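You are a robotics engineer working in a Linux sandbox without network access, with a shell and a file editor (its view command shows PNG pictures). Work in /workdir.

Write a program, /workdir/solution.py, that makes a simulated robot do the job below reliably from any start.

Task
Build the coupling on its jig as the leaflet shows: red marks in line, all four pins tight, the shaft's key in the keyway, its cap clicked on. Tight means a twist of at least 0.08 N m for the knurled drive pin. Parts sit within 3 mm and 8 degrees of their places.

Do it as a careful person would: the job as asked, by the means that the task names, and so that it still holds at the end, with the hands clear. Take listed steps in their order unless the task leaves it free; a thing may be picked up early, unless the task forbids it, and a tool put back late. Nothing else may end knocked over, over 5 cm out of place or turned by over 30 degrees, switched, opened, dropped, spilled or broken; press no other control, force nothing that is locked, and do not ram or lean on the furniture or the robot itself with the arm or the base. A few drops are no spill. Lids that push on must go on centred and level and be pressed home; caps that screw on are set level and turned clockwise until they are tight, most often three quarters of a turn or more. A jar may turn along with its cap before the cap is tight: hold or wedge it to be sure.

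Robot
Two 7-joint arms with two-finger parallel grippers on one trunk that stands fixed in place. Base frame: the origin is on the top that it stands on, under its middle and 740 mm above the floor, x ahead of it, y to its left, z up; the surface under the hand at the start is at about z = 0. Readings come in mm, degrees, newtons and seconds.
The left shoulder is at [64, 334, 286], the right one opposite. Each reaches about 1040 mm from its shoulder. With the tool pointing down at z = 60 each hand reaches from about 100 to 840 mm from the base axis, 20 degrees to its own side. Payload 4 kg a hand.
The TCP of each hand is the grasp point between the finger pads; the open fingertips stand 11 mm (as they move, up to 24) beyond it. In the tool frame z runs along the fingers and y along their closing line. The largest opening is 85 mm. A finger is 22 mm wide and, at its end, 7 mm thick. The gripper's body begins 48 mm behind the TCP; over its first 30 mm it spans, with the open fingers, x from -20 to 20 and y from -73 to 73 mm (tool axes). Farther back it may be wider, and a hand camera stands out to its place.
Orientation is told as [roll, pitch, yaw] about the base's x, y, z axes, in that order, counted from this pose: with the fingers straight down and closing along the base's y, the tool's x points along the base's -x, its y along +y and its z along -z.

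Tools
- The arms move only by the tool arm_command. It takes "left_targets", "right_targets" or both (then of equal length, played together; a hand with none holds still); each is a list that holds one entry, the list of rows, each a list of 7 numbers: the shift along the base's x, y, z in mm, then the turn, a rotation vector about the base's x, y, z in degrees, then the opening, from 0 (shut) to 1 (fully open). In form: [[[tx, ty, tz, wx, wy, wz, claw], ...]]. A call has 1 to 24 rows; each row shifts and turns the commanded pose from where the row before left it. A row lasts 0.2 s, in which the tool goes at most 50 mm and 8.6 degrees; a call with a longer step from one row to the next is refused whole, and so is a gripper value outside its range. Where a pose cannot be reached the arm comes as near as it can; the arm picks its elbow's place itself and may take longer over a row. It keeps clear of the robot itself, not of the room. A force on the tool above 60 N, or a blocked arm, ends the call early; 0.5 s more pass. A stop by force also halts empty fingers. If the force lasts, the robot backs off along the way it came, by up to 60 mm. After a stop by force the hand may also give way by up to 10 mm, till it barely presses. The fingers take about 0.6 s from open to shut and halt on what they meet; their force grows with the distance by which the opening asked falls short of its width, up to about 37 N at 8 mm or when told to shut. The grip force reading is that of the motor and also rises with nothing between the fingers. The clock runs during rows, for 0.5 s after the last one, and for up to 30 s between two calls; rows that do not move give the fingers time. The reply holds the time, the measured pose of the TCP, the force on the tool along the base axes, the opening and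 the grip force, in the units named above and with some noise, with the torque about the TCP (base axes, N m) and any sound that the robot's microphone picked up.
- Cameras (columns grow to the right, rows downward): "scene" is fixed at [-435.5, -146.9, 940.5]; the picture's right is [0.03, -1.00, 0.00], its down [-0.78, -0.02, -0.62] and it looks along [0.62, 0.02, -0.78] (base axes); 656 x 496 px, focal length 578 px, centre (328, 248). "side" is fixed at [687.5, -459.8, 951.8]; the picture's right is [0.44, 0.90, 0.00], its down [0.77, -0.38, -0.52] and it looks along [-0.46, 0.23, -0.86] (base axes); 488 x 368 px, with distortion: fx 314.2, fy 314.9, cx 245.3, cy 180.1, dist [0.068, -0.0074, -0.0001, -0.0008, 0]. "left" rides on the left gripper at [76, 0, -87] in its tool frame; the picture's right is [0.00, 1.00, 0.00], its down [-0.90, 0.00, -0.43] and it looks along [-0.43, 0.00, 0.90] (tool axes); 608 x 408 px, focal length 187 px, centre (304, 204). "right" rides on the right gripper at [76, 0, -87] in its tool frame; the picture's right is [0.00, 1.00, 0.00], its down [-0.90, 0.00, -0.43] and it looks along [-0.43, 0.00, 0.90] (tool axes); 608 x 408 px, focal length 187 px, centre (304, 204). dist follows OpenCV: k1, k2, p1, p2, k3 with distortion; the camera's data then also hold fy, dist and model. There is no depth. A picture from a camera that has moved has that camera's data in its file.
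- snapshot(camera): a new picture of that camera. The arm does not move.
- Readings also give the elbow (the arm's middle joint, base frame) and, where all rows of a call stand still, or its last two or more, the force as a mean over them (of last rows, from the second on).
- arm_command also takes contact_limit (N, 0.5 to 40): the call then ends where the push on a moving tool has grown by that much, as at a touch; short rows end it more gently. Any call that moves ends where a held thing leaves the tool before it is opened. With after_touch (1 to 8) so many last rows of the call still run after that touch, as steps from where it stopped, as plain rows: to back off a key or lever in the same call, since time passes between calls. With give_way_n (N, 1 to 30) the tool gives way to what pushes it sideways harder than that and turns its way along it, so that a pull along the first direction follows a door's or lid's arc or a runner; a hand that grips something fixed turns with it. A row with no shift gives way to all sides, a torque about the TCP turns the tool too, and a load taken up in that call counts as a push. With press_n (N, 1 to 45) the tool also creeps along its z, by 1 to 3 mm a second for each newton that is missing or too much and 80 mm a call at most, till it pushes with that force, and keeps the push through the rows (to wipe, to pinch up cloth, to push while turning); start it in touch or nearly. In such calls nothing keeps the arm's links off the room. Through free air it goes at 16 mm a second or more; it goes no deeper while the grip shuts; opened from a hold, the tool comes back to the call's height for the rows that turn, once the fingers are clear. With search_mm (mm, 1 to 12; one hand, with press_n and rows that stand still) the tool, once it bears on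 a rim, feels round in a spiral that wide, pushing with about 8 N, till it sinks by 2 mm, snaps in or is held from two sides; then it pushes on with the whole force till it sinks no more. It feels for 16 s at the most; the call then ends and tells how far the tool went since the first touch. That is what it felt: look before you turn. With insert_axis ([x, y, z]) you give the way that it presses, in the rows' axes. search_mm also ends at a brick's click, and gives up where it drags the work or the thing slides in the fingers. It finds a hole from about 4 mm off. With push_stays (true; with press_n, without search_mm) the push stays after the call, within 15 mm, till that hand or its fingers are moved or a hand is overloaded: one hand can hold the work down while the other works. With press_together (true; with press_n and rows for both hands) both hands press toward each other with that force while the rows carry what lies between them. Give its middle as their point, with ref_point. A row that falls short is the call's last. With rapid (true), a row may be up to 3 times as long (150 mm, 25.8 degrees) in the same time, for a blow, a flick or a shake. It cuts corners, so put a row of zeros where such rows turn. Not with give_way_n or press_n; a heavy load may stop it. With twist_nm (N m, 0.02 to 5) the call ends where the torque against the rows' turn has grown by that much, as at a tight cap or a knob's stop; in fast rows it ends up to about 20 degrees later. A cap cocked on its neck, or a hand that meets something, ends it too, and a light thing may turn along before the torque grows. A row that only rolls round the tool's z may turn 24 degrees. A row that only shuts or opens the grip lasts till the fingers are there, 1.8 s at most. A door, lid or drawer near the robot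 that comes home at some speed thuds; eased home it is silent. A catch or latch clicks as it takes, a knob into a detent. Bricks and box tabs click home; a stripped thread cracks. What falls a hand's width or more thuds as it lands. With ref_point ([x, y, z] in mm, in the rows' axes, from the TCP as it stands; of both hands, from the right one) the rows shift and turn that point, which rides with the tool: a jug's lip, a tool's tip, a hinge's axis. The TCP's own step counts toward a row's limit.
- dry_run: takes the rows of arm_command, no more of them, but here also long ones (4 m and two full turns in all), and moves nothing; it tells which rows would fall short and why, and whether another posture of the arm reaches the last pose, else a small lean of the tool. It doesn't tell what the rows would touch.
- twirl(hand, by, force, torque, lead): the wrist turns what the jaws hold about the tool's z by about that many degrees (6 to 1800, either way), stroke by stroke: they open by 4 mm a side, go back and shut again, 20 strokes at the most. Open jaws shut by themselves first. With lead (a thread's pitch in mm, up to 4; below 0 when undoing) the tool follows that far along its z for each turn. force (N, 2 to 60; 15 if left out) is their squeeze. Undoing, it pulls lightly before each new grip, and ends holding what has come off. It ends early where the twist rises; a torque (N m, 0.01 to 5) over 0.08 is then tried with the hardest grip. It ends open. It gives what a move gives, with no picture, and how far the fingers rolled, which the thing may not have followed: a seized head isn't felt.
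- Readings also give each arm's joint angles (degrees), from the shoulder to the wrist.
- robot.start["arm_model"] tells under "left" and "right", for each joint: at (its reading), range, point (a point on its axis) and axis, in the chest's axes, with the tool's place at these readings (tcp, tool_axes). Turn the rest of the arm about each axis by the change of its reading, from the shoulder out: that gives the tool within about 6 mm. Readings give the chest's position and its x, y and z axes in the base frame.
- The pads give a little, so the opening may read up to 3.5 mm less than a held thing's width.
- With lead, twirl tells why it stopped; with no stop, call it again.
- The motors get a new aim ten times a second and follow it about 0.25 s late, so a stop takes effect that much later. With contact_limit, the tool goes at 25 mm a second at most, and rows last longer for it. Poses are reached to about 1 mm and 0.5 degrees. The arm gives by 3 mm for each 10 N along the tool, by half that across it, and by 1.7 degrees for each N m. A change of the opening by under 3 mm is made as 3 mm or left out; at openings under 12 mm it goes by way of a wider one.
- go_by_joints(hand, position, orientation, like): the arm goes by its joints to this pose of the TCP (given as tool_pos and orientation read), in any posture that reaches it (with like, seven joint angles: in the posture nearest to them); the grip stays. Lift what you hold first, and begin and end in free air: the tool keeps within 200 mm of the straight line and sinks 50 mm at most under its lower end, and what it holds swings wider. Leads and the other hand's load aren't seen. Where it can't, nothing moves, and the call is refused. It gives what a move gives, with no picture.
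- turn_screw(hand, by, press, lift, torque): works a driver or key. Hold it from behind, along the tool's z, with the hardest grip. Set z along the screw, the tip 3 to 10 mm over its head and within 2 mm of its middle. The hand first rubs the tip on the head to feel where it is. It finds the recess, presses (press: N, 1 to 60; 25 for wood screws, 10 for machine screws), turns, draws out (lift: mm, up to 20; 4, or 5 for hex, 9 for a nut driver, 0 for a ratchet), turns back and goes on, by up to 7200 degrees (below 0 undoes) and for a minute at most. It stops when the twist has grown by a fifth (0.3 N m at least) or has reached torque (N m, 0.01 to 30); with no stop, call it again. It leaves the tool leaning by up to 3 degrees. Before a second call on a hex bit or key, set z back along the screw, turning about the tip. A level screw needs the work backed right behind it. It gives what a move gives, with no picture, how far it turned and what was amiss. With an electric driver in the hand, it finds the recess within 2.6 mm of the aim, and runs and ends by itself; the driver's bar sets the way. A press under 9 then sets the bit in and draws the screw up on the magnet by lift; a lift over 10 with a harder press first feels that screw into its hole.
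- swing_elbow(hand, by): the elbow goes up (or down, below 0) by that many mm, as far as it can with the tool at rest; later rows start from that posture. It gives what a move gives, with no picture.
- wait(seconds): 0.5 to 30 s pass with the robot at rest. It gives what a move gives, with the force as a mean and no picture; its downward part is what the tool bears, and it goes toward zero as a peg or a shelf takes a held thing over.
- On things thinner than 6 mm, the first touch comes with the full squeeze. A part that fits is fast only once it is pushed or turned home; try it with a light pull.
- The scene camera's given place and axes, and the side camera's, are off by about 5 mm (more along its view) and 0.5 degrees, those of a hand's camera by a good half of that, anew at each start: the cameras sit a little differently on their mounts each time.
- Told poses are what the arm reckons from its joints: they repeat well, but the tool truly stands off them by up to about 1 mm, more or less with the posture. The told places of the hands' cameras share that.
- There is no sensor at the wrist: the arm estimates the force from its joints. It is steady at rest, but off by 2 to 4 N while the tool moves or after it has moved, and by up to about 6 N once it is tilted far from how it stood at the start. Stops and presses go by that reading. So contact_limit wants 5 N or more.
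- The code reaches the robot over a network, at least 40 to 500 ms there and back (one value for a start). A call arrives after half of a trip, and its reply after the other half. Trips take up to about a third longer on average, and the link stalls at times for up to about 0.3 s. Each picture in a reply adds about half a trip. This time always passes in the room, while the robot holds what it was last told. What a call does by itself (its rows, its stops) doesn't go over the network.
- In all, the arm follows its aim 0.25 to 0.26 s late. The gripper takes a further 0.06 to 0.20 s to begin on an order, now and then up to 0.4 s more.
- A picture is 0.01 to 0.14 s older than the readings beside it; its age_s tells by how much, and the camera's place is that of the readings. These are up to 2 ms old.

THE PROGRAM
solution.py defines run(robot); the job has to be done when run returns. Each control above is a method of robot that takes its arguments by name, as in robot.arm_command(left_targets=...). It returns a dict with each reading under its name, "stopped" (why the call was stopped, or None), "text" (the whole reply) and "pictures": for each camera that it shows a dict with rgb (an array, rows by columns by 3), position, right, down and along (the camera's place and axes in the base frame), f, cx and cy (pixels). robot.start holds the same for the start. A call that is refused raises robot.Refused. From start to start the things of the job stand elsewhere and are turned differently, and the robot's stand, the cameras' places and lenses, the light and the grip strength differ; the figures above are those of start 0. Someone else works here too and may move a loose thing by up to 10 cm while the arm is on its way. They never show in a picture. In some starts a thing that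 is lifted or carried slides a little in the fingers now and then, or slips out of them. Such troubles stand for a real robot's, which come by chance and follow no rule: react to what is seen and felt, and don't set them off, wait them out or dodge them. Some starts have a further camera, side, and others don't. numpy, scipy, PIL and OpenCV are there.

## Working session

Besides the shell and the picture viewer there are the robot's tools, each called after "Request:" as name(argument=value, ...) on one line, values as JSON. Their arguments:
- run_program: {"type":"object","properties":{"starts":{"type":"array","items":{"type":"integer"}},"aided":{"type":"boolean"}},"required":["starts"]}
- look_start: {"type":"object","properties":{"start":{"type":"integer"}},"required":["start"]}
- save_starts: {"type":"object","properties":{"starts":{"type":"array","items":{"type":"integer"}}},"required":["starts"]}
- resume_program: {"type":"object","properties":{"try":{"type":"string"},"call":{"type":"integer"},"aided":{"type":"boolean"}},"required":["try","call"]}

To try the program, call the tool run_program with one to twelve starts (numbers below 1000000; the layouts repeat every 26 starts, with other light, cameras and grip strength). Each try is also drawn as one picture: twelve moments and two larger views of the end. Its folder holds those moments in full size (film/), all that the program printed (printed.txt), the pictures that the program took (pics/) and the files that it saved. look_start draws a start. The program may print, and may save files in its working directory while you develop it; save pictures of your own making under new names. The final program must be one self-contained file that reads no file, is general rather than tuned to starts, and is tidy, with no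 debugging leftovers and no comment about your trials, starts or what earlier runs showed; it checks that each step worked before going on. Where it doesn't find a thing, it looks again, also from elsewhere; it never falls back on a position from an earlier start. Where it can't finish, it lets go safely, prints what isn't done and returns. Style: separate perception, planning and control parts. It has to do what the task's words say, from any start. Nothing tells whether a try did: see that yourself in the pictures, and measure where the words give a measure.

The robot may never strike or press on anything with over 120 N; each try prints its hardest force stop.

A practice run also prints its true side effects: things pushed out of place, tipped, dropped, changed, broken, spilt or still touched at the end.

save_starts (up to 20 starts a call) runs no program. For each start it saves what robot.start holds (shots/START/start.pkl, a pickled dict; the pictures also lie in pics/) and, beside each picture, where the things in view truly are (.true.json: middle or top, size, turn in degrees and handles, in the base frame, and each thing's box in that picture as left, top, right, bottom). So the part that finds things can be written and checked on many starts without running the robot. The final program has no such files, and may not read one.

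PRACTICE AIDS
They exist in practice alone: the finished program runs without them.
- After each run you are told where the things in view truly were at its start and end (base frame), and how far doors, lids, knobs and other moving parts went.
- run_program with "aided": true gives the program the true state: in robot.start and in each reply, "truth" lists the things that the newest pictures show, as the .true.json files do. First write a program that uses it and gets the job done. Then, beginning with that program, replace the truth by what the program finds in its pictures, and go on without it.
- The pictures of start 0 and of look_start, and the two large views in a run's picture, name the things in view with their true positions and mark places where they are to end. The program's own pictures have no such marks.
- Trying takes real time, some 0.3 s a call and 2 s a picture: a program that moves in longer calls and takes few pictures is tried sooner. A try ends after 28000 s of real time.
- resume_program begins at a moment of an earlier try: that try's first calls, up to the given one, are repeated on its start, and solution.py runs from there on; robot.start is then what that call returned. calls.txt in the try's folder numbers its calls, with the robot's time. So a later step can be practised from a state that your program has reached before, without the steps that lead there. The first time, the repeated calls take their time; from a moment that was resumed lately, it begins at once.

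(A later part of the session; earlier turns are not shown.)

```bash
cd /workdir && cat src/50_plan.py src/52_path.py src/55_grasp.py
```

```text
def part_solids(part, margin=2.0):
    if part.lying:
        return [Rod(part.point(z0 + min(r, (z1 - z0) / 2) / 2), part.point(z1 - min(r, (z1 - z0) / 2) / 2), r, margin)
                for r, z0, z1 in part.kind.profile]
    return [Post(part.middle, r, max(part.point(z0)[2], part.point(z1)[2]), margin) for r, z0, z1 in part.kind.profile]


def part_spheres(kind, in_hand):
    """Spheres in the tool frame that cover a held part."""
    spheres = []
    for radius, z0, z1 in kind.profile:
        if radius > z1 - z0:
            spheres += [(*p, 9.0) for r in (radius - 7, radius / 2) for p in circle(r, (z0 + z1) / 2, int(r / 2.5) + 3)]
        else:
            spheres += [(0, 0, z, radius + 1) for z in np.linspace(z0 + radius / 2, z1 - radius / 2, 4)]
    spheres = np.array(spheres, float)
    return np.column_stack([apply(in_hand, spheres[:, :3]), spheres[:, 3]])


@dataclass
class Reach:
    """One way for an arm to do something: the tool poses in turn, and the posture at the first."""
    side: str
    poses: np.ndarray
    joints: np.ndarray
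    cost: float
    index: int


class Planner:
    """Finds postures and paths that keep clear of the room, the parts and the robot itself."""

    POSTURES = grid([0, -20, 20, -42, 42, -65, 65], [0, 1], [0, 1])
    FOLDS = ((-28, 100), (-20, 90), (-10, 80), (8, 72))  # shoulder and elbow angles that keep the hand high and near
    ROOMY = 20.0  # a gap beyond this is as good as any

    def __init__(self, start, station):
        self.station = station
        self.models = {side: ArmModel(start, side) for side in SIDES}
        self.joints = {side: np.array(start[f"{side}_joint angles"], float) for side in SIDES}
        self.camera_place = {side: apply(np.linalg.inv(self.models[side].forward(self.joints[side])),
                                         [start["pictures"][side]["position"]])[0] for side in SIDES}
        self.rest = {}
        self.random = np.random.default_rng(0)

    # ---- obstacles

    def leaflet(self, margin):
        width, depth, height = LEAFLET
        slope = unit([height, 0, depth])
        return Block(self.station.leaflet, [(*slope, slope[0] * depth / 2), (-1, 0, 0, depth / 2), (0, 0, 1, height),
                                            (0, 0, -1, 0), (0, 1, 0, width / 2), (0, -1, 0, width / 2)], margin)

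    def furniture(self):
        station = self.station
        return [self.leaflet(12.0), Block(station.jig, [(1, 0, 0, -station.wall)], 40.0),
                Block(station.jig, [(1, 0, 0, STOCK_DEPTH - station.wall), (0, 0, 1, STOCK_HEIGHT)], 10.0)]

    def bench_solids(self, without=()):
        jig = self.station.jig
        solids = [Post(jig[:3, 3], FLANGE_RADIUS, JIG_TOP, 1.0)]
        solids += [Block.box(jig @ upright((x, y, 0)), *size, 1.5) for x, y, *size in (JIG_PLATE, *RACKS)]
        solids += [s for part in self.station.parts if part not in without for s in part_solids(part)]
        return solids if self.station.surveyed else solids + [HEADROOM]

    def arm_solids(self, side, joints):
        model = self.models[side]
        frames = model.frames(joints)
        rods = [Rod(a, b, r, SELF_MARGIN) for (a, b), r in zip(model.links(frames), model.link_radii)]
        wrist, palm, left, right = apply(frames[-1] @ model.tool, [(0, 0, -300), (25, 0, -130), (0, 45, -20), (0, -45, -20)])
        return rods + [Rod(wrist, palm, 55, SELF_MARGIN), Rod(palm, left, 60, SELF_MARGIN), Rod(palm, right, 60, SELF_MARGIN),
                       Rod(palm, palm, 90, SELF_MARGIN)]

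    def large_solids(self, side, other_at_rest=True):
        other = other_side(side)
        joints = self.rest[other] if other_at_rest and other in self.rest else self.joints[other]
        return self.furniture() + MAST + self.arm_solids(other, joints)

    def robot_spheres(self, hands):
        """Spheres that cover the whole robot as it stands, to tell what it hides in a picture."""
        pole = MAST[2]
        spheres = [(*p, 24) for p in np.linspace(pole.a, pole.b, 30)] + [(0, 0, 12, 52), (0, 0, 60, 45)]
        spheres += [(*p, 16) for p in grid(np.linspace(-92, 68, 9), [-19, 0, 19], [103])]
        for side, model in self.models.items():
            frames, hand = model.frames(self.joints[side]), hands[side]
            spheres += [(*p, r) for ends, r in zip(model.links(frames), model.link_radii) for p in np.linspace(*ends, 8)]
            spheres += list(np.column_stack([apply(frames[-1] @ model.tool, hand[:, :3]), hand[:, 3]]))
        return np.array(spheres)

    # ---- gaps

    def hand_gap(self, poses, spheres, solids):
        centres = apply(poses, spheres[:, :3])
        return least_gap(solids, centres, spheres[:, 3])

    def limb_gap(self, side, joints, spheres, large):
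        """The gap of the arm's links to large things, and of its hand to its own links."""
        model = self.models[side]
        frames = model.frames(joints)
        ends = model.links(frames)
        shares = np.linspace(0, 1, 4)[:, None]
        centres = ends[..., 2:, None, 0, :] * (1 - shares) + ends[..., 2:, None, 1, :] * shares
        radii = np.repeat(model.link_radii[2:], len(shares))
        centres = centres.reshape(joints.shape[:-1] + (len(radii), 3))
        gap = np.minimum(least_gap(large, centres, radii), (centres[..., 2] - radii).min(-1) - 80.0)
        hand = apply(frames[-1] @ model.tool, spheres[:, :3])
        for k in range(4):
            own = segment_gap(hand, ends[..., k, None, 0, :], ends[..., k, None, 1, :]) - spheres[:, 3]
            gap = np.minimum(gap, own.min(-1) - model.link_radii[k] - SELF_MARGIN)
        return gap

    # ---- postures

    def reach(self, side, poses, spheres, solids, costs=0.0, limit=40, carried_from=None):
        """Ways to pass the tool poses of each row (n x k x 4 x 4) in one posture, the best first.

        spheres holds the hand's spheres for each of the k poses; carried_from, the postures that a load comes from."""
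        model, large = self.models[side], self.large_solids(side)
        wrists = poses[..., :3, 3] - model.hand * poses[..., :3, 2]
        span = np.linalg.norm(wrists - model.shoulder, axis=-1)
        rows = np.flatnonzero(((span > 245) & (span < model.upper + model.fore - 4)).all(-1))
        costs = np.broadcast_to(costs, len(poses))
        origins = np.broadcast_to(self.joints[side] if carried_from is None else carried_from, (len(poses), 7))
        toll = 1 / 250 if carried_from is None else 1 / 60
        gaps = np.full((len(solids + large) + 1, len(rows)), self.ROOMY)
        for k in reversed(range(poses.shape[1])):
            centres = apply(poses[rows, k], spheres[k][:, :3])
            gaps = np.minimum(gaps, each_gap([FLOOR, *solids, *large], centres, spheres[k][:, 3], self.ROOMY))
            rows, gaps = rows[gaps.min(0) >= 0], gaps[:, gaps.min(0) >= 0]
        costs = costs[rows] + ((1 - gaps[1:] / self.ROOMY) ** 4 + ramp(gaps[1:], 3.0, 0.0)).sum(0)
        order = np.argsort(costs, kind="stable")
        found = []
        for first in range(0, len(order), 60):
            batch = order[first:first + 60]
            joints, cost = self._postures(side, poses[rows[batch]], spheres[-1], large, origins[rows[batch]], toll)
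            found += [Reach(side, poses[rows[b]], q, c + costs[b], rows[b])
                      for b, q, c in zip(batch, joints, cost) if np.isfinite(c)]
            if len(found) >= limit:
                break
        return sorted(found, key=lambda way: way.cost)

    def _postures(self, side, poses, spheres, large, origins, toll):
        model, count = self.models[side], len(self.POSTURES)
        options = np.tile(self.POSTURES, (len(poses), 1))
        row = np.repeat(np.arange(len(poses)), count)
        first, ok = model.inverse(poses[row, 0], *options.T)
        cost = (options[:, 0] / 45) ** 2 + 0.5 * options[:, 1] + 0.3 * options[:, 2]
        cost += toll * np.abs((first - origins[row]) * [1, 1, 1, 1, 1, 1, 0.5]).max(-1)
        alive = np.flatnonzero(ok)
        joints = first[alive]
        for k in range(poses.shape[1]):
            if k:
                joints, ok = model.follow(joints, poses[row[alive], k])
                alive, joints = alive[ok], joints[ok]
            room = np.minimum(model.joint_room(joints) + 4.0 * (joints[:, 3] > 130), np.abs(joints[:, 5]) - 6.0)
            room = np.minimum(room, np.minimum(joints[:, 3] - 6.0, model.joint_room(joints) * 3))
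            alive, joints, room = alive[room > 6], joints[room > 6], room[room > 6]
            gap = self.limb_gap(side, joints, spheres, large)
            cost[alive] += (np.maximum(0, 1 - room / 25) ** 2 * 2 + np.maximum(0, 1 - gap / 40) ** 2 * 2) / poses.shape[1]
            alive, joints = alive[gap >= 0], joints[gap >= 0]
        total = np.full(len(row), np.inf)
        total[alive] = cost[alive]
        best = total.reshape(-1, count).argmin(-1) + count * np.arange(len(poses))
        return first[best], total[best]

    def viewpoint(self, side, target, aim, spheres, heading=None, lean=0.0):
        """The best pose from which the target lies at the aim, a point of the tool frame; or None."""
        options = grid(np.arange(0, 360, 15), np.arange(-45, 61, 15))
        poses = tool_pose((0, 0, 0), *options.T)
        poses[:, :3, 3] = target - apply(poses, [aim])[:, 0]
        costs = ((options[:, 1] - lean) / 20) ** 2
        if heading is not None:
            costs += (wrap(options[:, 0] - heading) / 30) ** 2
        eyes = apply(poses, [self.camera_place[side]])
        lines = eyes + np.linspace(0, 0.95, 12)[:, None] * (target - eyes)
        blockers = [self.leaflet(12.0), *MAST, *(Post(m.base, 47, 330, 10.0) for m in self.models.values())]
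        costs += 6.0 * (least_gap(blockers, lines, np.zeros(12)) < -5)
        ways = self.reach(side, poses[:, None], [spheres], self.bench_solids() + [HEADROOM], costs, limit=12)
        return ways[0] if ways else None

    def choose_rest(self):
        """For each arm a high, folded posture that it can swing to and that points away from the work."""
        spheres, large = hand_spheres(FULL_OPENING), self.furniture() + MAST
        for side, model in self.models.items():
            swings = np.arange(-160, 161, 5.0)
            joints = np.array([[[swing, lean, 0, bend, 0, 100, 0] for swing in swings]
                               for lean, bend in self.FOLDS]) * model.signs
            tool = model.forward(joints)
            gap = np.minimum(self.limb_gap(side, joints, spheres, large), self.hand_gap(tool, spheres, large))
            blocked = np.cumsum(gap < self.ROOMY, axis=1)
            now = np.argmin(np.abs(joints[0, :, 0] - self.joints[side][0]))
            free = (blocked == blocked[:, now, None]) & (gap >= self.ROOMY)
            elbow = model.links(model.frames(joints))[..., 4, 0, :]
            intrusion = sum(np.exp(-np.linalg.norm((point - busy)[..., :2], axis=-1) / 200)
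                            for point in (tool[..., :3, 3], elbow)
                            for busy in (self.station.jig[:3, 3], self.models[other_side(side)].base))
            score = 10 * free + gap / 400 - intrusion - np.abs(swings - swings[now]) / 1500
            self.rest[side] = joints[np.unravel_index(np.argmax(score), score.shape)]


class PathSearch:
    """Finds straight joint moves that lead an arm to a posture. A load is kept low and away from the jig where that can be done."""

    STOP_COST = 20.0  # a stop on the way counts as so many degrees of joint motion
    LEG_HEIGHTS = (14.0, 14.0, 14.0, 25.0, 42.0, 60.0, 80.0, 105.0)

    def __init__(self, planner, side, start, goal, hand, load, clearance):
        self.planner, self.side, self.model = planner, side, planner.models[side]
        self.ends = np.array([start, goal])
        self.load, self.spheres, self.clearance = load, np.vstack([hand, load]), clearance
        self.large = planner.large_solids(side, other_at_rest=False)
        self.solids = planner.bench_solids() + self.large + [FLOOR]
        self.end_tools = self.model.forward(self.ends)
        self.end_gaps = np.minimum(self._gaps(self.ends, self.end_tools), 10.0)

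    def find(self):
        """The postures to go to in turn, or None."""
        if not len(self.load) and np.isfinite(self._leg_costs(self.ends[:1], self.ends[1:])[0]):
            return self._in_short_legs(self.ends)
        for spread, count, lowered in ((12.0, 80, 600), (25.0, 200, 150), (45.0, 400, 0)):
            vias = [self._scattered(count, spread), *map(self._withdrawn, self.ends)]
            if len(self.load) and lowered:
                vias.append(self._lowered(lowered, 4.0 * spread))
            vias = np.vstack(vias)
            vias = vias[(self.model.joint_room(vias) > 6) & (np.abs(vias[:, 5]) > 12) & (vias[:, 3] > 15)]
            route = self._cheapest_route(np.vstack([self.ends, vias[self._clear(vias)]]))
            if route is not None:
                return self._in_short_legs(route)
        return None

    def _gaps(self, joints, tools):
        gaps = np.minimum(self.planner.hand_gap(tools, self.spheres, self.solids),
                          self.planner.limb_gap(self.side, joints, self.spheres, self.large))
        return np.where(tools[..., 2, 2] < -0.05, gaps, -1.0)

    def _clear(self, joints):
        """Whether postures keep the clearance; near its ends a path needs no more than these have."""
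        tools = self.model.forward(joints)
        away = np.linalg.norm(tools[..., None, :3, 3] - self.end_tools[:, :3, 3], axis=-1)
        return self._gaps(joints, tools) >= np.minimum(self.clearance, (self.end_gaps - 3.0 + 0.12 * away).min(-1))

    def _load_place(self, tools):
        """Where the load's middle is over the bench, with the height of its lowest point."""
        centres = apply(tools, self.load[:, :3])
        return np.concatenate([centres[..., :2].mean(-2), (centres[..., 2:] - self.load[:, 3:]).min(-2)], -1)

    def _hazard(self, joints):
        """How bad it would be if the load fell from each posture; 1 for an empty hand."""
        if not len(self.load):
            return np.ones(joints.shape[:-1])
        place = self._load_place(self.model.forward(joints))
        from_jig = np.linalg.norm(place[..., :2] - self.planner.station.jig[:2, 3], axis=-1)
        return np.maximum(place[..., 2] / 15.0, 1.0) + 5.0 * ramp(from_jig, 130.0, 60.0)

    def _lengths(self, a, b):
        shifts = self.model.forward(a)[..., :3, 3] - self.model.forward(b)[..., :3, 3]
        return self.STOP_COST + np.abs(a - b).max(-1) + 0.2 * np.linalg.norm(shifts, axis=-1)

    def _leg_costs(self, a, b):
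        ok = np.ones(len(a), bool)
        steps = np.abs((b - a) * [1, 1, 1, 1, 0.6, 0.6, 0.3]).max(-1) / 1.0 + 2
        for most in (5, 15, 400):
            if ok.any():
                ok[ok] = self._clear(np.linspace(a[ok], b[ok], int(min(most, steps[ok].max())))).all(0)
        return np.where(ok, self._lengths(a, b) * self._hazard(np.linspace(a, b, 7)).mean(0), np.inf)

    def _cheapest_route(self, nodes):
        """Searches on guessed costs, and works out the true ones only for the legs that look best."""
        hazard = self._hazard(nodes)
        costs = self._lengths(nodes[:, None], nodes[None]) * (hazard[:, None] + hazard) / 2
        known = np.eye(len(nodes), dtype=bool)
        for turn in range(40):
            if turn == 39:
                costs[~known] = np.inf
            (outward, inward), (_, onward) = dijkstra(costs, indices=[0, 1], return_predecessors=True)
            if not np.isfinite(inward[0]):
                return None
            route = [0]
            while route[-1] != 1:
                route.append(onward[route[-1]])
            if known[route[:-1], route[1:]].all():
                return nodes[route]
            through = np.where(known, np.inf, outward[:, None] + costs + inward)
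            a, b = np.unravel_index(np.argsort(through, axis=None)[:60], through.shape)
            costs[a, b] = costs[b, a] = self._leg_costs(nodes[a], nodes[b])
            known[a, b] = known[b, a] = True

    def _between(self, count):
        shares = self.planner.random.choice([0.0, 0.25, 0.5, 0.75, 1.0, 1.0], (count, 1))
        return shares, self.ends[0] + shares * (self.ends[1] - self.ends[0])

    def _scattered(self, count, spread):
        _, joints = self._between(count)
        return joints + self.planner.random.normal(0, spread, joints.shape) * [1, 0.7, 0.7, 0.7, 0.5, 0.7, 0.5]

    def _lowered(self, count, spread):
        """Postures about the direct way that hold the load a little over the bench or over what stands on it."""
        random, (first, last) = self.planner.random, self._load_place(self.end_tools)
        shares, joints = self._between(count)
        places = first + np.clip(shares + random.normal(0, 0.3, shares.shape), 0, 1) * (last - first)
        places += random.normal(0, 1, places.shape) * spread * random.choice([0.1, 1.0, 1.7], shares.shape)
        places[:, 2] = random.choice([*self.LEG_HEIGHTS, first[2], last[2], last[2]], len(places))
        tools = self.model.forward(joints)
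        for share in (0.5, 1.0):
            joints, ok = self.model.follow(joints, shifted(tools, share * (places - self._load_place(tools))))
        return joints[ok]

    def _withdrawn(self, joints):
        """Postures near this one with the tool raised or the arm folded."""
        postures = [[joints[0], lean, 0, bend, 0, np.copysign(100, joints[5]), joints[6]] for lean, bend in Planner.FOLDS]
        pose = self.model.forward(joints)
        for height in (25, 50, 75, 100, 150, 200, 250, 300):
            joints, ok = self.model.follow(joints, shifted(pose, height * UP))
            postures += [joints] if ok else []
        return np.array(postures)

    def _in_short_legs(self, postures):
        """Splits legs until each keeps near its chord, as go_by_joints demands."""
        legs = []
        for a, b in zip(postures, postures[1:]):
            places = self.model.forward(np.linspace(a, b, 13))[:, :3, 3]
            sink = places[[0, -1], 2].min() - places[:, 2].min()
            if sink > 25 or segment_gap(places, places[0], places[-1]).max() > 110:
                legs += self._in_short_legs([a, (a + b) / 2, b])
            elif np.abs(b - a).max() > 0.2:
                legs.append(b)
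        return legs


@dataclass
class Grip:
    """One way of holding a part, with the tool poses that hold it so."""
    poses: np.ndarray
    width: float
    cost: float
    firm: bool = True  # good enough to fit the part with


@dataclass
class Transfer:
    part: Part
    seat: Seat
    pick: Reach  # the look, two poses on the way in, the grasp open and shut, two poses on the way up
    place: Reach  # the hover, half way down, the release, two poses on the way out
    width: float
    opening: float
    cost: float


LOOK_DISTANCE = 60.0
HOVER_HEIGHT = 16.0
LIFT_HEIGHT = 20.0
RELEASE_PLAY = 9.0


def pad_poses(point, depth, width, headings, lean):
    """Tool poses with level jaws that reach so deep below a point, the pads bearing there as broadly as they can."""
    sine, cosine = abs(np.sin(np.radians(lean))), np.cos(np.radians(lean))
    aside = max(0.0, FINGER_HALF_WIDTH - depth / max(2 * sine, 1e-6))
    back = (depth - (FINGER_HALF_WIDTH - aside) * sine) / cosine
    poses = tool_pose((0, 0, 0), np.asarray(headings, float), lean)
    poses[:, :3, 3] = point - apply(poses, [(-np.sign(lean) * aside, 0.0, fingertip_reach(width) - back)])[:, 0]
    return poses


def standing_grips(part):
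    kind = part.kind
    depth = min((kind.length - kind.grip_from) / 2, 12.0)
    point = part.middle + (kind.grip_from + depth - kind.length / 2) * UP
    headings = azimuth_of(part.pose[:3, 0]) + np.arange(0.0, 360.0, 7.5)
    return [Grip(pad_poses(point, depth, 2 * kind.grip_radius, headings, lean), 2 * kind.grip_radius, abs(lean) / 8)
            for lean in (0, 12, -12, 25, -24, 38, 50, 62)]


def lying_grips(part):
    """Across the part near its top end; then, only to bring it into the open, elsewhere along it or by its ends."""
    kind, axis = part.kind, part.pose[:3, 2]
    level = lying_pose(part.point(0.0), azimuth_of(axis), np.degrees(np.arcsin(axis[2]))) @ np.linalg.inv(lying_pose((0, 0, 0), 0.0))
    depth, top = min(kind.radius - 2.0, 8.0), max(kind.length - 11.0, kind.length / 2)
    stances = [(0.0, 180, 45), (0.2, 180, 35), (0.5, 180, 55), (0.6, 180, 22), (0.8, 0, -18), (1.0, 0, 0), (1.6, 180, 0),
               (2.0, 0, 22), (2.0, 180, -18), (2.5, 0, 45), (3.0, 0, 60)]
    places = [(0.0, top, depth), (1.0, top + 5.0, depth - 2.0), (2.0, top + 11.0, depth - 2.0)]
    if kind.length > 40.0:
        places += [(2.5, 18.0, 3.0), (3.0, 8.0, 3.0), (3.5, 0.0, 3.0)]
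    grips = []
    for place_cost, along, reach in places:
        width = 2 * max(r for r, z0, _ in kind.profile if z0 <= along + FINGER_HALF_WIDTH - 4.0)
        grips += [Grip(level @ pad_poses((along, 0, 0), reach, width, [heading], lean), width, place_cost + cost, place_cost < 1.5)
                  for cost, heading, lean in stances]
    for aside, lean in grid([0, -4, 4, -7, 7], [0, 15, -15, 30, 45]):
        poses = pad_poses((kind.length / 2, aside, 0), 3.0 + abs(lean) / 15, kind.length, [90, -90], lean)
        if abs(aside) < 5.0 or lean == 0:
            grips += [Grip(level @ pose[None], kind.length, 2.0 + abs(aside) / 5 + abs(lean) / 20, False) for pose in poses]
    return sorted(grips, key=lambda grip: grip.cost)


def seated_poses(seat, kind):
    """All poses that count as that seat: any turn about the vertical, unless a key or mark fixes it."""
    turns = np.zeros(1) if kind.keyed and not seat.on_bench else np.arange(0.0, 360.0, 15.0)
    pose = shifted(seat.pose, seat.short * UP)
    return slid(pose, grid([0], [0], turns), upright(Part(kind, pose).middle))


class TransferPlanner:
    """Chooses the arm, the grip and the postures that take a part to a seat."""

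    PLAYS = ((20.0, 0.0), (12.0, 0.5), (7.0, 1.5), (4.5, 3.0))  # how much wider than the part the jaws open, and its cost

    def __init__(self, planner):
        self.planner, self.station = planner, planner.station
        self.failed_grasps = []

    def picks(self, side, part, grip, opening):
        poses = np.stack([*(backed_off(grip.poses, d) for d in (LOOK_DISTANCE, 30.0, 12.0, 0.0)), grip.poses,
                          shifted(grip.poses, LIFT_HEIGHT * UP), shifted(grip.poses, 50.0 * UP)], 1)
        spheres = [hand_spheres(opening)] * 4 + [hand_spheres(grip.width)] * 3
        key_aside = np.abs(wrap(azimuth_of(grip.poses[:, :3, 0]) - azimuth_of(part.pose[:3, 0])))
        costs = 2.0 * ramp(key_aside, 15.0, 60.0) * (part.kind is SHAFT)
        for failed in self.failed_grasps:
            alike = np.abs((grip.poses[:, :3, :3] * failed[:3, :3]).sum(1)).min(-1) > 0.9
            costs += 4.0 * alike * (np.linalg.norm(grip.poses[:, :3, 3] - failed[:3, 3], axis=-1) < 8.0)
        return self.planner.reach(side, poses, spheres, self.planner.bench_solids([part]), costs, limit=60)

    def places(self, side, part, seat, tools, hold, width, origins):
        hover = seat.entry - seat.short + (LIFT_HEIGHT if seat.on_bench else HOVER_HEIGHT)
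        poses = np.stack([shifted(tools, hover * UP), shifted(tools, hover / 2 * UP), tools,
                          backed_off(tools, 20.0), backed_off(tools, 50.0)], 1)
        loaded = np.vstack([hand_spheres(width), part_spheres(part.kind, hold)])
        spheres = [loaded, hand_spheres(width)] + [hand_spheres(width + RELEASE_PLAY)] * 3
        return self.planner.reach(side, poses, spheres, self.planner.bench_solids([part]), 0.0, 60, origins)

    def options(self, part, seat):
        """The transfers in one grip, as a stream in the order of the grips' costs."""
        targets = seated_poses(seat, part.kind)
        trials = [(grip.cost + cost, grip, play) for grip in (lying_grips if part.lying else standing_grips)(part)
                  for play, cost in self.PLAYS if grip.firm or seat.on_bench]
        for cost, grip, play in sorted(trials, key=lambda trial: trial[0]):
            holds = np.linalg.inv(grip.poses) @ part.pose
            tilt = np.degrees(np.arccos(np.clip(-(targets[0] @ np.linalg.inv(holds[0]))[2, 2], -1, 1)))
            if seat.on_bench or tilt < (85.0 if part.lying else 13.0):
                opening = min(grip.width + play, FULL_OPENING)
                yield cost, [Transfer(part, seat, pick, place, grip.width, opening, cost + pick.cost + place.cost)
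                             for side in SIDES for pick, place in self._paired(side, part, seat, grip, opening, holds, targets)]

    def _paired(self, side, part, seat, grip, opening, holds, targets):
        picks = self.picks(side, part, grip, opening)
        if not picks:
            return []
        if len(targets) > 1:
            hold = holds[picks[0].index]
            places = self.places(side, part, seat, targets @ np.linalg.inv(hold), hold, grip.width, picks[0].joints)
            return [(picks[0], place) for place in places[:1]]
        tools = targets[0] @ np.linalg.inv(holds[[pick.index for pick in picks]])
        places = self.places(side, part, seat, tools, holds[0], grip.width, [pick.joints for pick in picks])
        return [(picks[place.index], place) for place in places]

    def direct(self, part, seat):
        """The best transfer in one grip, or None."""
        best = None
        for cost, transfers in self.options(part, seat):
            best = min(filter(None, [best, *transfers]), key=lambda transfer: transfer.cost, default=None)
            if best and best.cost < cost + 2.4:
                break
        return best

    def free_spots(self, part):
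        """Clear places on the bench, those that suit both arms first."""
        planner, jig = self.planner, self.station.jig
        spots = apply(jig, grid(np.arange(-200, 201, 20), np.arange(-400, 401, 20), [0]))
        solids = planner.bench_solids([part]) + planner.furniture() + MAST
        room = least_gap(solids, spots[:, None] + 5 * UP, np.zeros(1), 200.0) - max(part.kind.radius, 25.0)
        spans = np.array([np.linalg.norm(spots - model.base, axis=1) for model in planner.models.values()])
        costs = (((spans - 470) / 200) ** 4).sum(0) + 3 * np.maximum(0, 1 - room / 60) ** 2
        chosen = []
        for k in np.argsort(costs):
            if room[k] > 15 and spans[:, k].min() > 150 and all(np.linalg.norm(spots[k] - s) > 70 for s in chosen):
                chosen.append(spots[k])
        return chosen[:10]

    def staged(self, part, seat):
        """A transfer to a spot on the bench from which the part can go to its seat, or None."""
        pose = part.pose
        for spot in self.free_spots(part):
            first = self.direct(part, Seat(resting_pose(part.kind, spot, 0.0, self.station.jig), on_bench=True))
            if first is None:
                continue
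            part.pose = first.place.poses[2] @ np.linalg.inv(first.pick.poses[4]) @ pose
            second = self.direct(part, seat)
            part.pose = pose
            if second:
                return first
        return None

    def choose(self, kind, seat):
        """How the next part of a kind gets to the seat, or at least nearer to it; None if there is no way."""
        parts = self.station.loose(kind)
        transfers = list(filter(None, (self.direct(part, seat) for part in parts)))
        if transfers:
            return min(transfers, key=lambda transfer: transfer.cost)
        return next(filter(None, (self.staged(part, seat) for part in parts)), None)
```

```bash
cd /workdir && cat src/60_control.py src/70_look.py src/80_job.py; cat tmp/dbg.py
```

```text
# ======================================================================================
# Control
# ======================================================================================

class Trouble(Exception):
    """A step did not go as planned."""


class Missing(Trouble):
    """Some part is not where it was last seen."""


class Arms:
    """Moves the arms, keeps their last readings and takes pictures."""

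    def __init__(self, robot, planner):
        self.robot, self.planner = robot, planner
        self.reading = robot.start
        self.opening = {side: FULL_OPENING for side in SIDES}
        self.load = {side: np.zeros((0, 4)) for side in SIDES}
        self.resting = set()
        self.camera_fix = {side: np.eye(4) for side in SIDES}

    def call(self, control, **arguments):
        self.reading = getattr(self.robot, control)(**arguments)
        for side in SIDES:
            self.planner.joints[side] = np.array(self.reading[f"{side}_joint angles"], float)
        return self.reading

    def pose(self, side):
        axes = Rotation.from_euler("xyz", self.reading[f"{side}_orientation"], degrees=True).as_matrix()
        return make_pose(self.reading[f"{side}_tool_pos"], axes @ TOOL_DOWN)

    def width(self, side):
        return self.reading[f"{side}_grip_width"]

    def spheres(self, side):
        return np.vstack([hand_spheres(self.width(side)), self.load[side]])

    def view_of(self, camera, picture):
        view = View(camera, picture, self.planner.robot_spheres({side: self.spheres(side) for side in SIDES}))
        view.pose = view.told @ self.camera_fix.get(camera, np.eye(4))
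        if self.planner.station.leaflet is not None:
            view.hide_block(self.planner.leaflet(5.0))
        return view

    def look(self, camera):
        return self.view_of(camera, self.robot.snapshot(camera=camera)["pictures"][camera])

    def rows(self, side, steps, **options):
        """Plays steps of (shift, turn); tells why they were stopped, if they were."""
        claw = self.opening[side] / FULL_OPENING
        rows = [[*map(float, step), claw] for step in steps]
        for first in range(0, len(rows), 24):
            if self.call("arm_command", **{f"{side}_targets": [rows[first:first + 24]]}, **options)["stopped"]:
                break
        return self.reading["stopped"]

    def move(self, side, target, speed=100.0, **options):
        """A straight move that starts and ends gently."""
        pose = self.pose(side)
        step = np.concatenate([target[:3, 3] - pose[:3, 3], turn_between(pose, target)])
        count = int(max(np.linalg.norm(step[:3]) / (0.2 * speed), np.linalg.norm(step[3:]) / 5.0)) + 2
        shares = np.linspace(0, 1, count + 1)
        shares = np.diff(shares - 0.5 * np.sin(2 * np.pi * shares) / (2 * np.pi))
        return self.rows(side, [*(shares[:, None] * step), np.zeros(6)], **options)

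    def settle(self, side, target):
        """Takes out what is left between the tool and a pose that it has just gone to."""
        pose = self.pose(side)
        shift, turn = target[:3, 3] - pose[:3, 3], turn_between(pose, target)
        if np.linalg.norm(shift) > 0.6 or np.linalg.norm(turn) > 0.5:
            self.move(side, target, 25.0)

    def feel_toward(self, side, target, speed=25.0, limit=7.0):
        """Goes toward a pose until something is touched; tells how far short of it the tool is."""
        self.move(side, target, speed, contact_limit=limit)
        return np.linalg.norm(target[:3, 3] - self.pose(side)[:3, 3])

    def set_opening(self, side, opening):
        self.opening[side] = float(np.clip(opening, 0.0, FULL_OPENING))
        self.rows(side, np.zeros((2, 6)))

    def travel(self, side, goal):
        """Takes the arm through free air to a posture, the other arm having made room."""
        self.rest(other_side(side))
        self.resting.discard(side)
        self._travel_alone(side, goal)

    def rest(self, side):
        if side not in self.resting:
            self._travel_alone(side, self.planner.rest[side])
            self.resting.add(side)

    def _travel_alone(self, side, goal):
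        for clearance in (9.0, 20.0, 4.0) if len(self.load[side]) else (20.0, 10.0, 35.0, 4.0):
            path = PathSearch(self.planner, side, goal, hand_spheres(self.width(side)), self.load[side], clearance).find()
            if path is not None and all(self._swing(side, joints) for joints in path):
                return
        raise Trouble(f"no clear way for the {side} arm")

    def _swing(self, side, joints, halvings=3):
        """One straight joint move, taken in halves where the robot refuses it whole."""
        pose = self.planner.models[side].forward(joints)
        angles = Rotation.from_matrix(pose[:3, :3] @ TOOL_DOWN).as_euler("xyz", degrees=True)
        try:
            self.call("go_by_joints", hand=side, position=pose[:3, 3].tolist(), orientation=angles.tolist(),
                      like=joints.tolist())
        except self.robot.Refused:
            middle = (self.planner.joints[side] + joints) / 2
            return halvings > 0 and all(self._swing(side, goal, halvings - 1) for goal in (middle, joints))
        if self.reading["stopped"]:
            raise Trouble(f"the {side} arm was stopped on its way: {self.reading['stopped']}")
        return True


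class Eyes:
    """Carries the hand cameras about and keeps what is known of the station up to date."""

    SURVEYS = (grid([-110, 130], [-400, -140, 120, 380], [0]), grid([-190, 10, 210], [-520, -260, 0, 260, 520], [0]))
    SURVEY_AIM = (35, 0, 230)

    def __init__(self, arms):
        self.arms, self.planner, self.station = arms, arms.planner, arms.planner.station
        self.jig_as_seen = {}

    def find_station(self):
        """Finds the jig, the leaflet and the wall; the hands turn to look about if that is needed."""
        arms, station = self.arms, self.station
        views = [arms.view_of(camera, picture) for camera, picture in arms.reading["pictures"].items()]
        sweeps = {side: 80.0 * np.sign(self.planner.joints[side][6] * self.planner.models[side].signs[6]) for side in SIDES}
        for least, rise in ((0.45, 40.0), (0.45, 0.0), (0.25, 0.0), (0.25, None)):
            jig_score, jig = find_jig(views)
            leaflet_score, leaflet = find_leaflet(views, jig)
            if min(jig_score, leaflet_score) > least:
                station.jig, station.leaflet, station.wall = jig, leaflet, find_back_wall(views, jig)
                return
            for side in SIDES if rise is not None else ():
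                arms.move(side, shifted(arms.pose(side), rise * UP))
                pose = arms.pose(side)
                arms.move(side, make_pose(pose[:3, 3], spin(2, sweeps[side]) @ pose[:3, :3]))
                views.append(arms.look(side))
        raise Trouble("the jig was not found")

    def viewpoint(self, target, aim, sides=SIDES, heading=None, lean=0.0):
        ways = [self.planner.viewpoint(side, target, aim, self.arms.spheres(side), heading, lean) for side in sides]
        return min(filter(None, ways), key=lambda way: way.cost, default=None)

    def look_from(self, way):
        self.arms.travel(way.side, way.joints)
        return self.arms.look(way.side)

    def calibrate(self, side):
        """Finds how the hand camera truly sits, by looking at the jig from all round."""
        top, views = self.station.jig[:3, 3] + JIG_TOP * UP, []
        heading = azimuth_of(top - self.planner.models[side].base)
        for turn, distance, lean in ((-135, 85, 0), (-45, 85, 0), (0, 85, 45), (0, 220, 0), (45, 85, 0), (135, 85, 0), (135, 85, -30)):
            way = self.viewpoint(top, (0, 0, distance), [side], heading + turn, lean)
            if way:
                views.append(self.look_from(way))
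        fix, jig, match = calibrate_camera(views, self.station.jig)
        if len(views) < 3 or match < 0.4:
            raise Trouble(f"the {side} camera did not make out the jig")
        self.arms.camera_fix[side] = fix
        self.station.jig = self.jig_as_seen[side] = jig
        return views

    def survey(self, targets):
        """Both arms look over their share of these places."""
        shares, views = {side: [] for side in SIDES}, []
        for target in targets:
            way = self.viewpoint(target, self.SURVEY_AIM)
            if way:
                shares[way.side].append(target)
        for side in sorted(SIDES, key=lambda s: np.linalg.norm(self.planner.models[s].base - self.station.jig[:3, 3])):
            if side not in self.jig_as_seen:
                views += self.calibrate(side)
            while shares[side]:
                here = self.arms.pose(side)[:3, 3]
                shares[side].sort(key=lambda target: -np.linalg.norm(target - here))
                way = self.viewpoint(shares[side].pop(), self.SURVEY_AIM, [side])
                if way:
                    views.append(self.look_from(way))
        return views

    def take_stock(self):
        """Lists the loose parts afresh, looking from more places if some are not seen at first."""
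        station, views = self.station, []
        station.parts, station.surveyed = station.fitted(), False
        wanted = {kind: kind.count - len(station.fitted(kind)) for kind in KINDS}
        for targets in self.SURVEYS:
            views += self.survey(apply(station.jig, targets))
            found = list_parts(views, station, wanted)
            if len(found) == sum(wanted.values()):
                break
        station.parts, station.surveyed = station.parts + found, True

    def confirm(self, side, part):
        """Sets a loose part's pose by a close look."""
        view, solids = self.arms.look(side), self.planner.bench_solids([part])
        near = [p for _, p in find_parts([view], self.station, part.middle, 130, 1.5, [part.kind], 0.25)]
        others = [p for p in self.station.parts if p is not part]
        for seen in [Part(part.kind, part.pose), *(p for p in near if not any(overlap(p, o) for o in others))]:
            if refine_part([view], seen, self.station.jig, solids) > 0.33:
                part.pose = seen.pose
                return view
        raise Missing(f"the {part.kind.name} is not where it was")

    def study_key(self, shaft):
        """Walks round the standing shaft until its key faces the camera."""
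        solids, heading, views = self.planner.bench_solids([shaft]), None, []
        for _ in range(6):
            way = self.viewpoint(shaft.point(14.0), (0, 0, 125), heading=heading, lean=-15.0)
            if way is None:
                break
            self.arms.travel(way.side, way.joints)
            views.append(self.confirm(way.side, shaft))
            plainness, pose = find_key(views, shaft.pose, solids)
            camera, key = azimuth_of(views[-1].pose[:3, 3] - shaft.middle), azimuth_of(pose[:3, 0])
            if plainness > 0.2 and (abs(wrap(camera - key)) < 30.0 or heading is not None and abs(wrap(heading - key)) < 15.0):
                shaft.pose = pose
                return
            heading = key if plainness > 0.2 else (camera if heading is None else heading) + 105.0
        raise Trouble("the shaft's key was not seen")

    def see_coupling(self, side, view):
        """Where the jig and the upper flange stand by this arm's reckoning."""
        solids = [solid for part in self.station.fitted() if part.kind is not FLANGE for solid in part_solids(part, 0.5)]
        flanges = self.station.fitted(FLANGE)
        jig = self.jig_as_seen[side]
        if flanges:
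            start = upright((*jig[:2, 3], flanges[0].pose[2, 3]), azimuth_of(flanges[0].pose[:3, 0]))
            share, pose = fit_edges([view], FLANGE, start, solids, 2.0, 15.0)
            if share > 0.4:
                flanges[0].pose = pose
        else:
            share, pose = fit_edges([view], JIG, jig, solids, 2.0, 2.5)
            if share > 0.4:
                self.jig_as_seen[side] = pose
        return share > 0.4


class Hands:
    """The handling of one part at a time: picking it up, fitting it, and putting it back if that fails."""

    TIGHTENING_TORQUE = 0.15
    TWIRL_TIPS = JIG_TOP + 42.2  # the fingertips' height on a pin's head: just above the hub

    def __init__(self, arms, eyes):
        self.arms, self.eyes, self.planner, self.station = arms, eyes, arms.planner, arms.planner.station

    # ---- picking up

    def aim_at(self, transfer):
        """Brings the hand near the part and looks. Gives the pose to grasp it from, or None if it has moved."""
        side, part = transfer.pick.side, transfer.part
        self.arms.set_opening(side, transfer.opening)
        self.arms.travel(side, transfer.pick.joints)
        planned = Part(part.kind, part.pose)
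        self.eyes.confirm(side, part)
        if np.linalg.norm(part.middle - planned.middle) > 4.0 or np.linalg.norm(turn_between(planned.pose, part.pose)) > 8.0:
            return None
        return part.pose @ np.linalg.inv(planned.pose) @ transfer.pick.poses[3]

    def grasp(self, transfer, grasp):
        """Takes hold of the part; gives its pose in the hand."""
        arms, side, part = self.arms, transfer.pick.side, transfer.part
        arms.move(side, backed_off(grasp, 30.0))
        arms.settle(side, backed_off(grasp, 30.0))
        if arms.feel_toward(side, grasp) < 2.5:
            arms.settle(side, grasp)
            arms.set_opening(side, 0.0)
            if self.holding(transfer):
                hold = np.linalg.inv(arms.pose(side)) @ part.pose
                return shifted(hold, (0.0, -apply(hold, apply(np.linalg.inv(part.pose), [grasp[:3, 3]]))[0, 1], 0.0))
            arms.set_opening(side, transfer.opening)
        arms.move(side, backed_off(grasp, LOOK_DISTANCE))
        raise Trouble(f"the hand did not get hold of the {part.kind.name}")

    def holding(self, transfer):
        return -3.5 < self.arms.width(transfer.pick.side) - transfer.width < 2.5

    def keep(self, transfer):
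        if not self.holding(transfer):
            raise Missing(f"the {transfer.part.kind.name} slipped out of the hand")

    # ---- putting down

    def let_go(self, transfer):
        arms, side = self.arms, transfer.pick.side
        arms.set_opening(side, transfer.width + RELEASE_PLAY)
        arms.load[side] = np.zeros((0, 4))
        arms.move(side, backed_off(arms.pose(side), 50.0))

    def set_down(self, transfer, target, hold):
        arms, side = self.arms, transfer.pick.side
        arms.move(side, shifted(target, 20.0 * UP))
        arms.feel_toward(side, shifted(target, -0.5 * UP), 10.0, 6.0)
        self.keep(transfer)
        transfer.part.pose = arms.pose(side) @ hold
        self.let_go(transfer)

    def insert(self, transfer, target):
        """Lowers the part into its seat, feeling for the hole if it meets the rim."""
        arms, side, seat = self.arms, transfer.pick.side, transfer.seat
        above = shifted(target, (seat.entry - seat.short + 4.0) * UP)

        def height():
            self.keep(transfer)
            return arms.pose(side)[2, 3] - target[2, 3]

        arms.feel_toward(side, above)
        arms.settle(side, above)
        arms.feel_toward(side, shifted(target, -0.7 * UP), 10.0, 6.0)
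        if height() > 2.5:
            arms.rows(side, np.zeros((8, 6)), press_n=9.0, insert_axis=[0, 0, -1], search_mm=4.0)
        if height() > 2.5:
            arms.move(side, shifted(arms.pose(side), (seat.entry + HOVER_HEIGHT - height()) * UP), 40.0)
            raise Trouble(f"the {transfer.part.kind.name} did not go in")

    def click_on(self, side):
        arms = self.arms
        start = arms.pose(side)
        for depth in (5.0, 8.0, 11.0):
            arms.feel_toward(side, shifted(start, -depth * UP), 5.0, 32.0)
            if "snap" in arms.reading["text"]:
                arms.move(side, shifted(start, -1.0 * UP), 10.0)
                return
        arms.move(side, shifted(start, HOVER_HEIGHT * UP), 40.0)
        raise Trouble("the cap did not click")

    # ---- whole moves

    def carry_out(self, transfer, place):
        """Does a transfer; tells whether the part is now fitted."""
        arms, side, part, seat = self.arms, transfer.pick.side, transfer.part, transfer.seat
        grasp = self.aim_at(transfer)
        if grasp is None:
            return False
        hold = self.grasp(transfer, grasp)
        self.station.parts.remove(part)
        arms.load[side] = part_spheres(part.kind, hold)
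        self.probe(transfer, hold, "shut")
        arms.move(side, shifted(grasp, LIFT_HEIGHT * UP))
        lifted = self.planner.joints[side]
        try:
            self.keep(transfer)
            arms.travel(side, transfer.place.joints)
            self.keep(transfer)
            view = self.probe(transfer, hold, "hover")
            if seat.on_bench:
                self.set_down(transfer, transfer.place.poses[2], hold)
            else:
                self.eyes.see_coupling(side, view)
                flanges = self.station.fitted(FLANGE)
                base = flanges[0].pose * [[1], [1], [0], [1]] + np.diag([0, 0, 1, 0]) if flanges else self.eyes.jig_as_seen[side]
                seat = seat_on(base, part.kind, place)
                axes = base[:3, :3] @ self.station.jig[:3, :3].T @ transfer.place.poses[2][:3, :3]
                self.insert(transfer, make_pose(seat.pose[:3, 3] + seat.short * UP - axes @ hold[:3, 3], axes))
                if part.kind is CAP:
                    self.click_on(side)
                self.let_go(transfer)
                part.pose, part.fitted = shifted(seat.pose, seat.short * (part.kind is PIN) * UP), True
        except Trouble:
            if self.holding(transfer):
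                arms.travel(side, lifted)
                self.set_down(transfer, grasp, hold)
                self.station.parts.append(part)
                raise
            arms.load[side] = np.zeros((0, 4))
            raise Missing(f"the {part.kind.name} slipped out of the hand")
        self.station.parts.append(part)
        return part.fitted

    def probe(self, transfer, hold, tag):
        return self.arms.look(transfer.pick.side)

    def tighten(self, pin):
        """Turns a pin that stands in its hole until it is tight."""
        arms, opening = self.arms, 2 * PIN.grip_radius + 10.0
        grips = tool_pose((*pin.pose[:2, 3], self.TWIRL_TIPS + fingertip_reach(2 * PIN.grip_radius)), np.arange(0.0, 360.0, 15.0))
        hand = hand_spheres(opening)
        swept = np.vstack([np.column_stack([hand[:, :3] @ spin(2, turn), hand[:, 3]]) for turn in range(0, 360, 30)])
        poses = np.stack([backed_off(grips, 50.0), grips], 1)
        ways = [way for side in SIDES for way in self.planner.reach(side, poses, [hand, swept], [])]
        if not ways:
            raise Trouble("a pin is out of reach")
        way = min(ways, key=lambda way: way.cost + (way.joints[6] / 100) ** 2)
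        side = way.side
        arms.set_opening(side, opening)
        arms.travel(side, way.joints)
        share, pose = fit_edges([arms.look(side)], PIN, pin.pose, [Post(self.station.jig[:3, 3], FLANGE_RADIUS, JIG_TOP + 21.0, 0.0)], 3.0)
        if share > 0.3:
            pin.pose = pose
        spot, turned, tight = (*pin.pose[:2, 3], way.poses[1][2, 3]), 0.0, False
        for _ in range(8):
            grip = tool_pose(spot, azimuth_of(arms.pose(side)[:3, 0]))
            if arms.feel_toward(side, grip) > 2.5:
                break
            reading = arms.call("twirl", hand=side, by=360, force=15, torque=self.TIGHTENING_TORQUE)
            turned += reading["fingers rolled"]
            tight = bool(reading["stopped"]) and reading["fingers rolled"] < 15.0
            if tight:
                break
        arms.move(side, backed_off(arms.pose(side), 50.0))
        if not tight:
            raise Trouble("a pin did not come tight")
        pin.pose = shifted(pin.pose, -5.0 * UP)


class Job:
    """The leaflet's steps in their order, each tried again after a fresh look if it goes wrong."""

    def __init__(self, robot):
        self.station = Station()
        self.planner = Planner(robot.start, self.station)
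        self.transfers = TransferPlanner(self.planner)
        self.arms = Arms(robot, self.planner)
        self.eyes = Eyes(self.arms)
        self.hands = Hands(self.arms, self.eyes)
        centre = np.zeros(3)
        self.steps = [("find the jig", self.find_jig),
                      *((f"put in bush {k + 1}", self.fit, BUSH, hole) for k, hole in enumerate(HOLES)),
                      ("put in the spigot", self.fit, SPIGOT, centre),
                      ("put on the spacer", self.fit, SPACER, centre),
                      ("put on the flange", self.fit, FLANGE, centre),
                      *((f"put in pin {k + 1}", self.fit, PIN, hole) for k, hole in enumerate(HOLES)),
                      *((f"tighten pin {k + 1}", self.tighten, k) for k in range(PIN.count)),
                      ("put in the shaft", self.fit, SHAFT, centre),
                      ("click on the cap", self.fit, CAP, centre)]

    def find_jig(self):
        self.eyes.find_station()
        self.planner.choose_rest()

    def fit(self, kind, place):
        for _ in range(6):
            if not self.station.surveyed:
                self.eyes.take_stock()
            if not self.station.loose(kind):
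                raise Missing(f"no {kind.name} was found")
            if kind is SHAFT:
                self.eyes.study_key(self.station.loose(SHAFT)[0])
            transfer = self.transfers.choose(kind, seat_on(self.station.jig, kind, place))
            if transfer is None:
                raise Missing(f"no way to bring a {kind.name} to its place")
            try:
                if self.hands.carry_out(transfer, place):
                    return
            except Trouble:
                self.transfers.failed_grasps.append(transfer.pick.poses[3])
                raise
        raise Trouble(f"the {kind.name} kept moving")

    def tighten(self, index):
        self.hands.tighten(self.station.fitted(PIN)[index])

    def attempt(self, name, action, *arguments):
        for _ in range(4):
            try:
                action(*arguments)
                return True
            except Trouble as trouble:
                print(f"{name}: {trouble}")
                self.station.surveyed &= not isinstance(trouble, Missing)
        return False

    def run(self):
        while self.steps and self.attempt(*self.steps[0]):
            self.steps.pop(0)
        for side in sorted(self.planner.rest, key=self.arms.resting.__contains__):
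            self.attempt(f"clear the {side} hand", self.arms.rest, side)
        print("Not done: " + ", ".join(step[0] for step in self.steps) if self.steps else "The coupling is built.")


def run(robot):
    Job(robot).run()

import pickle, time, traceback, copy, sys
np.set_printoptions(precision=1,suppress=True,linewidth=200)
LOG=open('log.txt','w')
def log(*a): print(*a,file=LOG,flush=True)
def note(*a): print(*a);log(*a)
_call=Arms.call;NC=[0];TRUTH=[[]];KEEP=[]
def _logged(self,control,**a):
    side=a.get('hand') or ('left' if 'left_targets' in a else 'right')
    opt={k:v for k,v in a.items() if k not in('left_targets','right_targets','hand','position','orientation','like')}
    try: r=_call(self,control,**a)
    except self.robot.Refused as e: log('  REFUSED',control,e);raise
    NC[0]+=1;extra=[l[:90] for l in r['text'].split('\n') if l and not l.startswith(('left','right','time_s','chest'))]
    log('  ',NC[0],r['time_s'],sys._getframe(2).f_code.co_name,control[:5],side[0],opt or '',*[r[side+'_'+k] for k in('tool_pos','wrist_force','grip_width')],extra or '')
    return r
Arms.call=_logged
def _look(self,camera):
    r=self.robot.snapshot(camera=camera);NC[0]+=1;TRUTH[0]=r.get('truth',[])
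    v=self.view_of(camera,r['pictures'][camera]);v.n=NC[0];log('  ',NC[0],'look',camera,sys._getframe(1).f_code.co_name)
    st=self.planner.station
    KEEP.append(dict(n=NC[0],by=sys._getframe(1).f_code.co_name,cam=camera,pic={k:(cv2.imencode('.png',np.ascontiguousarray(x[...,:3]))[1].tobytes() if k=='rgb' else x) for k,x in r['pictures'][camera].items()},fix=self.camera_fix.get(camera),tool=self.pose(camera) if camera in SIDES else None,truth=TRUTH[0],
      sph=self.planner.robot_spheres({s:self.spheres(s) for s in SIDES}).astype(np.float32),jig=st.jig,leaflet=st.leaflet,wall=st.wall,parts=[(p.kind.name,p.pose,p.fitted) for p in st.parts]))
    return v
Arms.look=_look
TN={'bush':'bush','spigot':'spigot','spacer':'spacer','flange':'flange','pin':'drive pin','shaft':'keyed shaft','cap':'cap'}
def true_near(kind,p):
    T=[t for t in TRUTH[0] if TN[kind.name] in t['name'] and 'box' not in t['name']]
    return min(T,key=lambda t:np.linalg.norm(t['centre']-p)) if T else None
def _probe(self,transfer,hold,tag):
    side=transfer.pick.side;v=self.arms.look(side);T=self.arms.pose(side);p=Part(transfer.part.kind,T@hold);t=true_near(p.kind,p.middle)
    KEEP[-1].update(tag=tag,kind=p.kind.name,hold=hold,width=transfer.width)
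    if t: log('     in hand',tag,'true-believed',T[:3,:3].T@(t['centre']-p.middle),'tilt',t['tilt'],round(np.degrees(np.arccos(np.clip(p.pose[2,2],-1,1)))),'yaw',round(wrap(t['yaw']-90-azimuth_of(p.pose[:3,0]))) if p.kind.keyed else '')
    return v
Hands.probe=_probe
_co=Hands.carry_out
def _carry(self,t,*a):
    lean=lambda T:round(np.degrees(np.arctan2(T[2,0],-T[2,2])))
    log('TRANSFER',t.part.kind.name,t.part.middle,t.pick.side,'stage' if t.seat.on_bench else '',lean(t.pick.poses[0]),lean(t.place.poses[0]),t.width,t.opening,round(t.cost,1),t.pick.joints,t.place.joints)
    return _co(self,t,*a)
Hands.carry_out=_carry
_att=Job.attempt
def _attempt(self,name,*a):
    log('STEP',name,'after call',NC[0]);st=self.station
    pickle.dump(dict(left=len(self.steps),station=(st.jig,st.leaflet,st.wall,[(p.kind.name,p.pose,p.fitted) for p in st.parts],st.surveyed),fix=self.arms.camera_fix,seen=self.eyes.jig_as_seen,rest=self.planner.rest,resting=self.arms.resting,opening=self.arms.opening,
       start={k:({c:{'position':p['position']} for c,p in v.items()} if k=='pictures' else v) for k,v in self.start.items() if k!='truth'}),open('state_%d.pkl'%NC[0],'wb'))
    return _att(self,name,*a)
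Job.attempt=_attempt
_print=print
def print(*a,**k):
    _print(*a,**k)
    if 'file' not in k: _print('>>',*a,file=LOG,flush=True)
def note(*a): print(*a)
RESUME=None
def run(robot):
    try:
        if RESUME:
            import base64
            S=pickle.loads(base64.b64decode(RESUME[1]));now=robot.start;robot.start=S['start'];job=Job(robot);robot.start=now;st=job.station;NC[0]=RESUME[0]
            st.jig,st.leaflet,st.wall,P,st.surveyed=S['station'];st.parts=[Part([k for k in KINDS if k.name==n][0],p,f) for n,p,f in P]
            job.arms.camera_fix,job.eyes.jig_as_seen,job.planner.rest,job.arms.resting,job.arms.opening=S['fix'],S['seen'],S['rest'],S['resting'],S['opening']
            job.steps=job.steps[-S['left']:];job.start=S['start'];job.arms.call('wait',seconds=0.5)
        else: job=Job(robot);job.start=dict(robot.start)
        job.run()
    except Exception: print(traceback.format_exc())
    pickle.dump(KEEP,open('keep.pkl','wb'))
```

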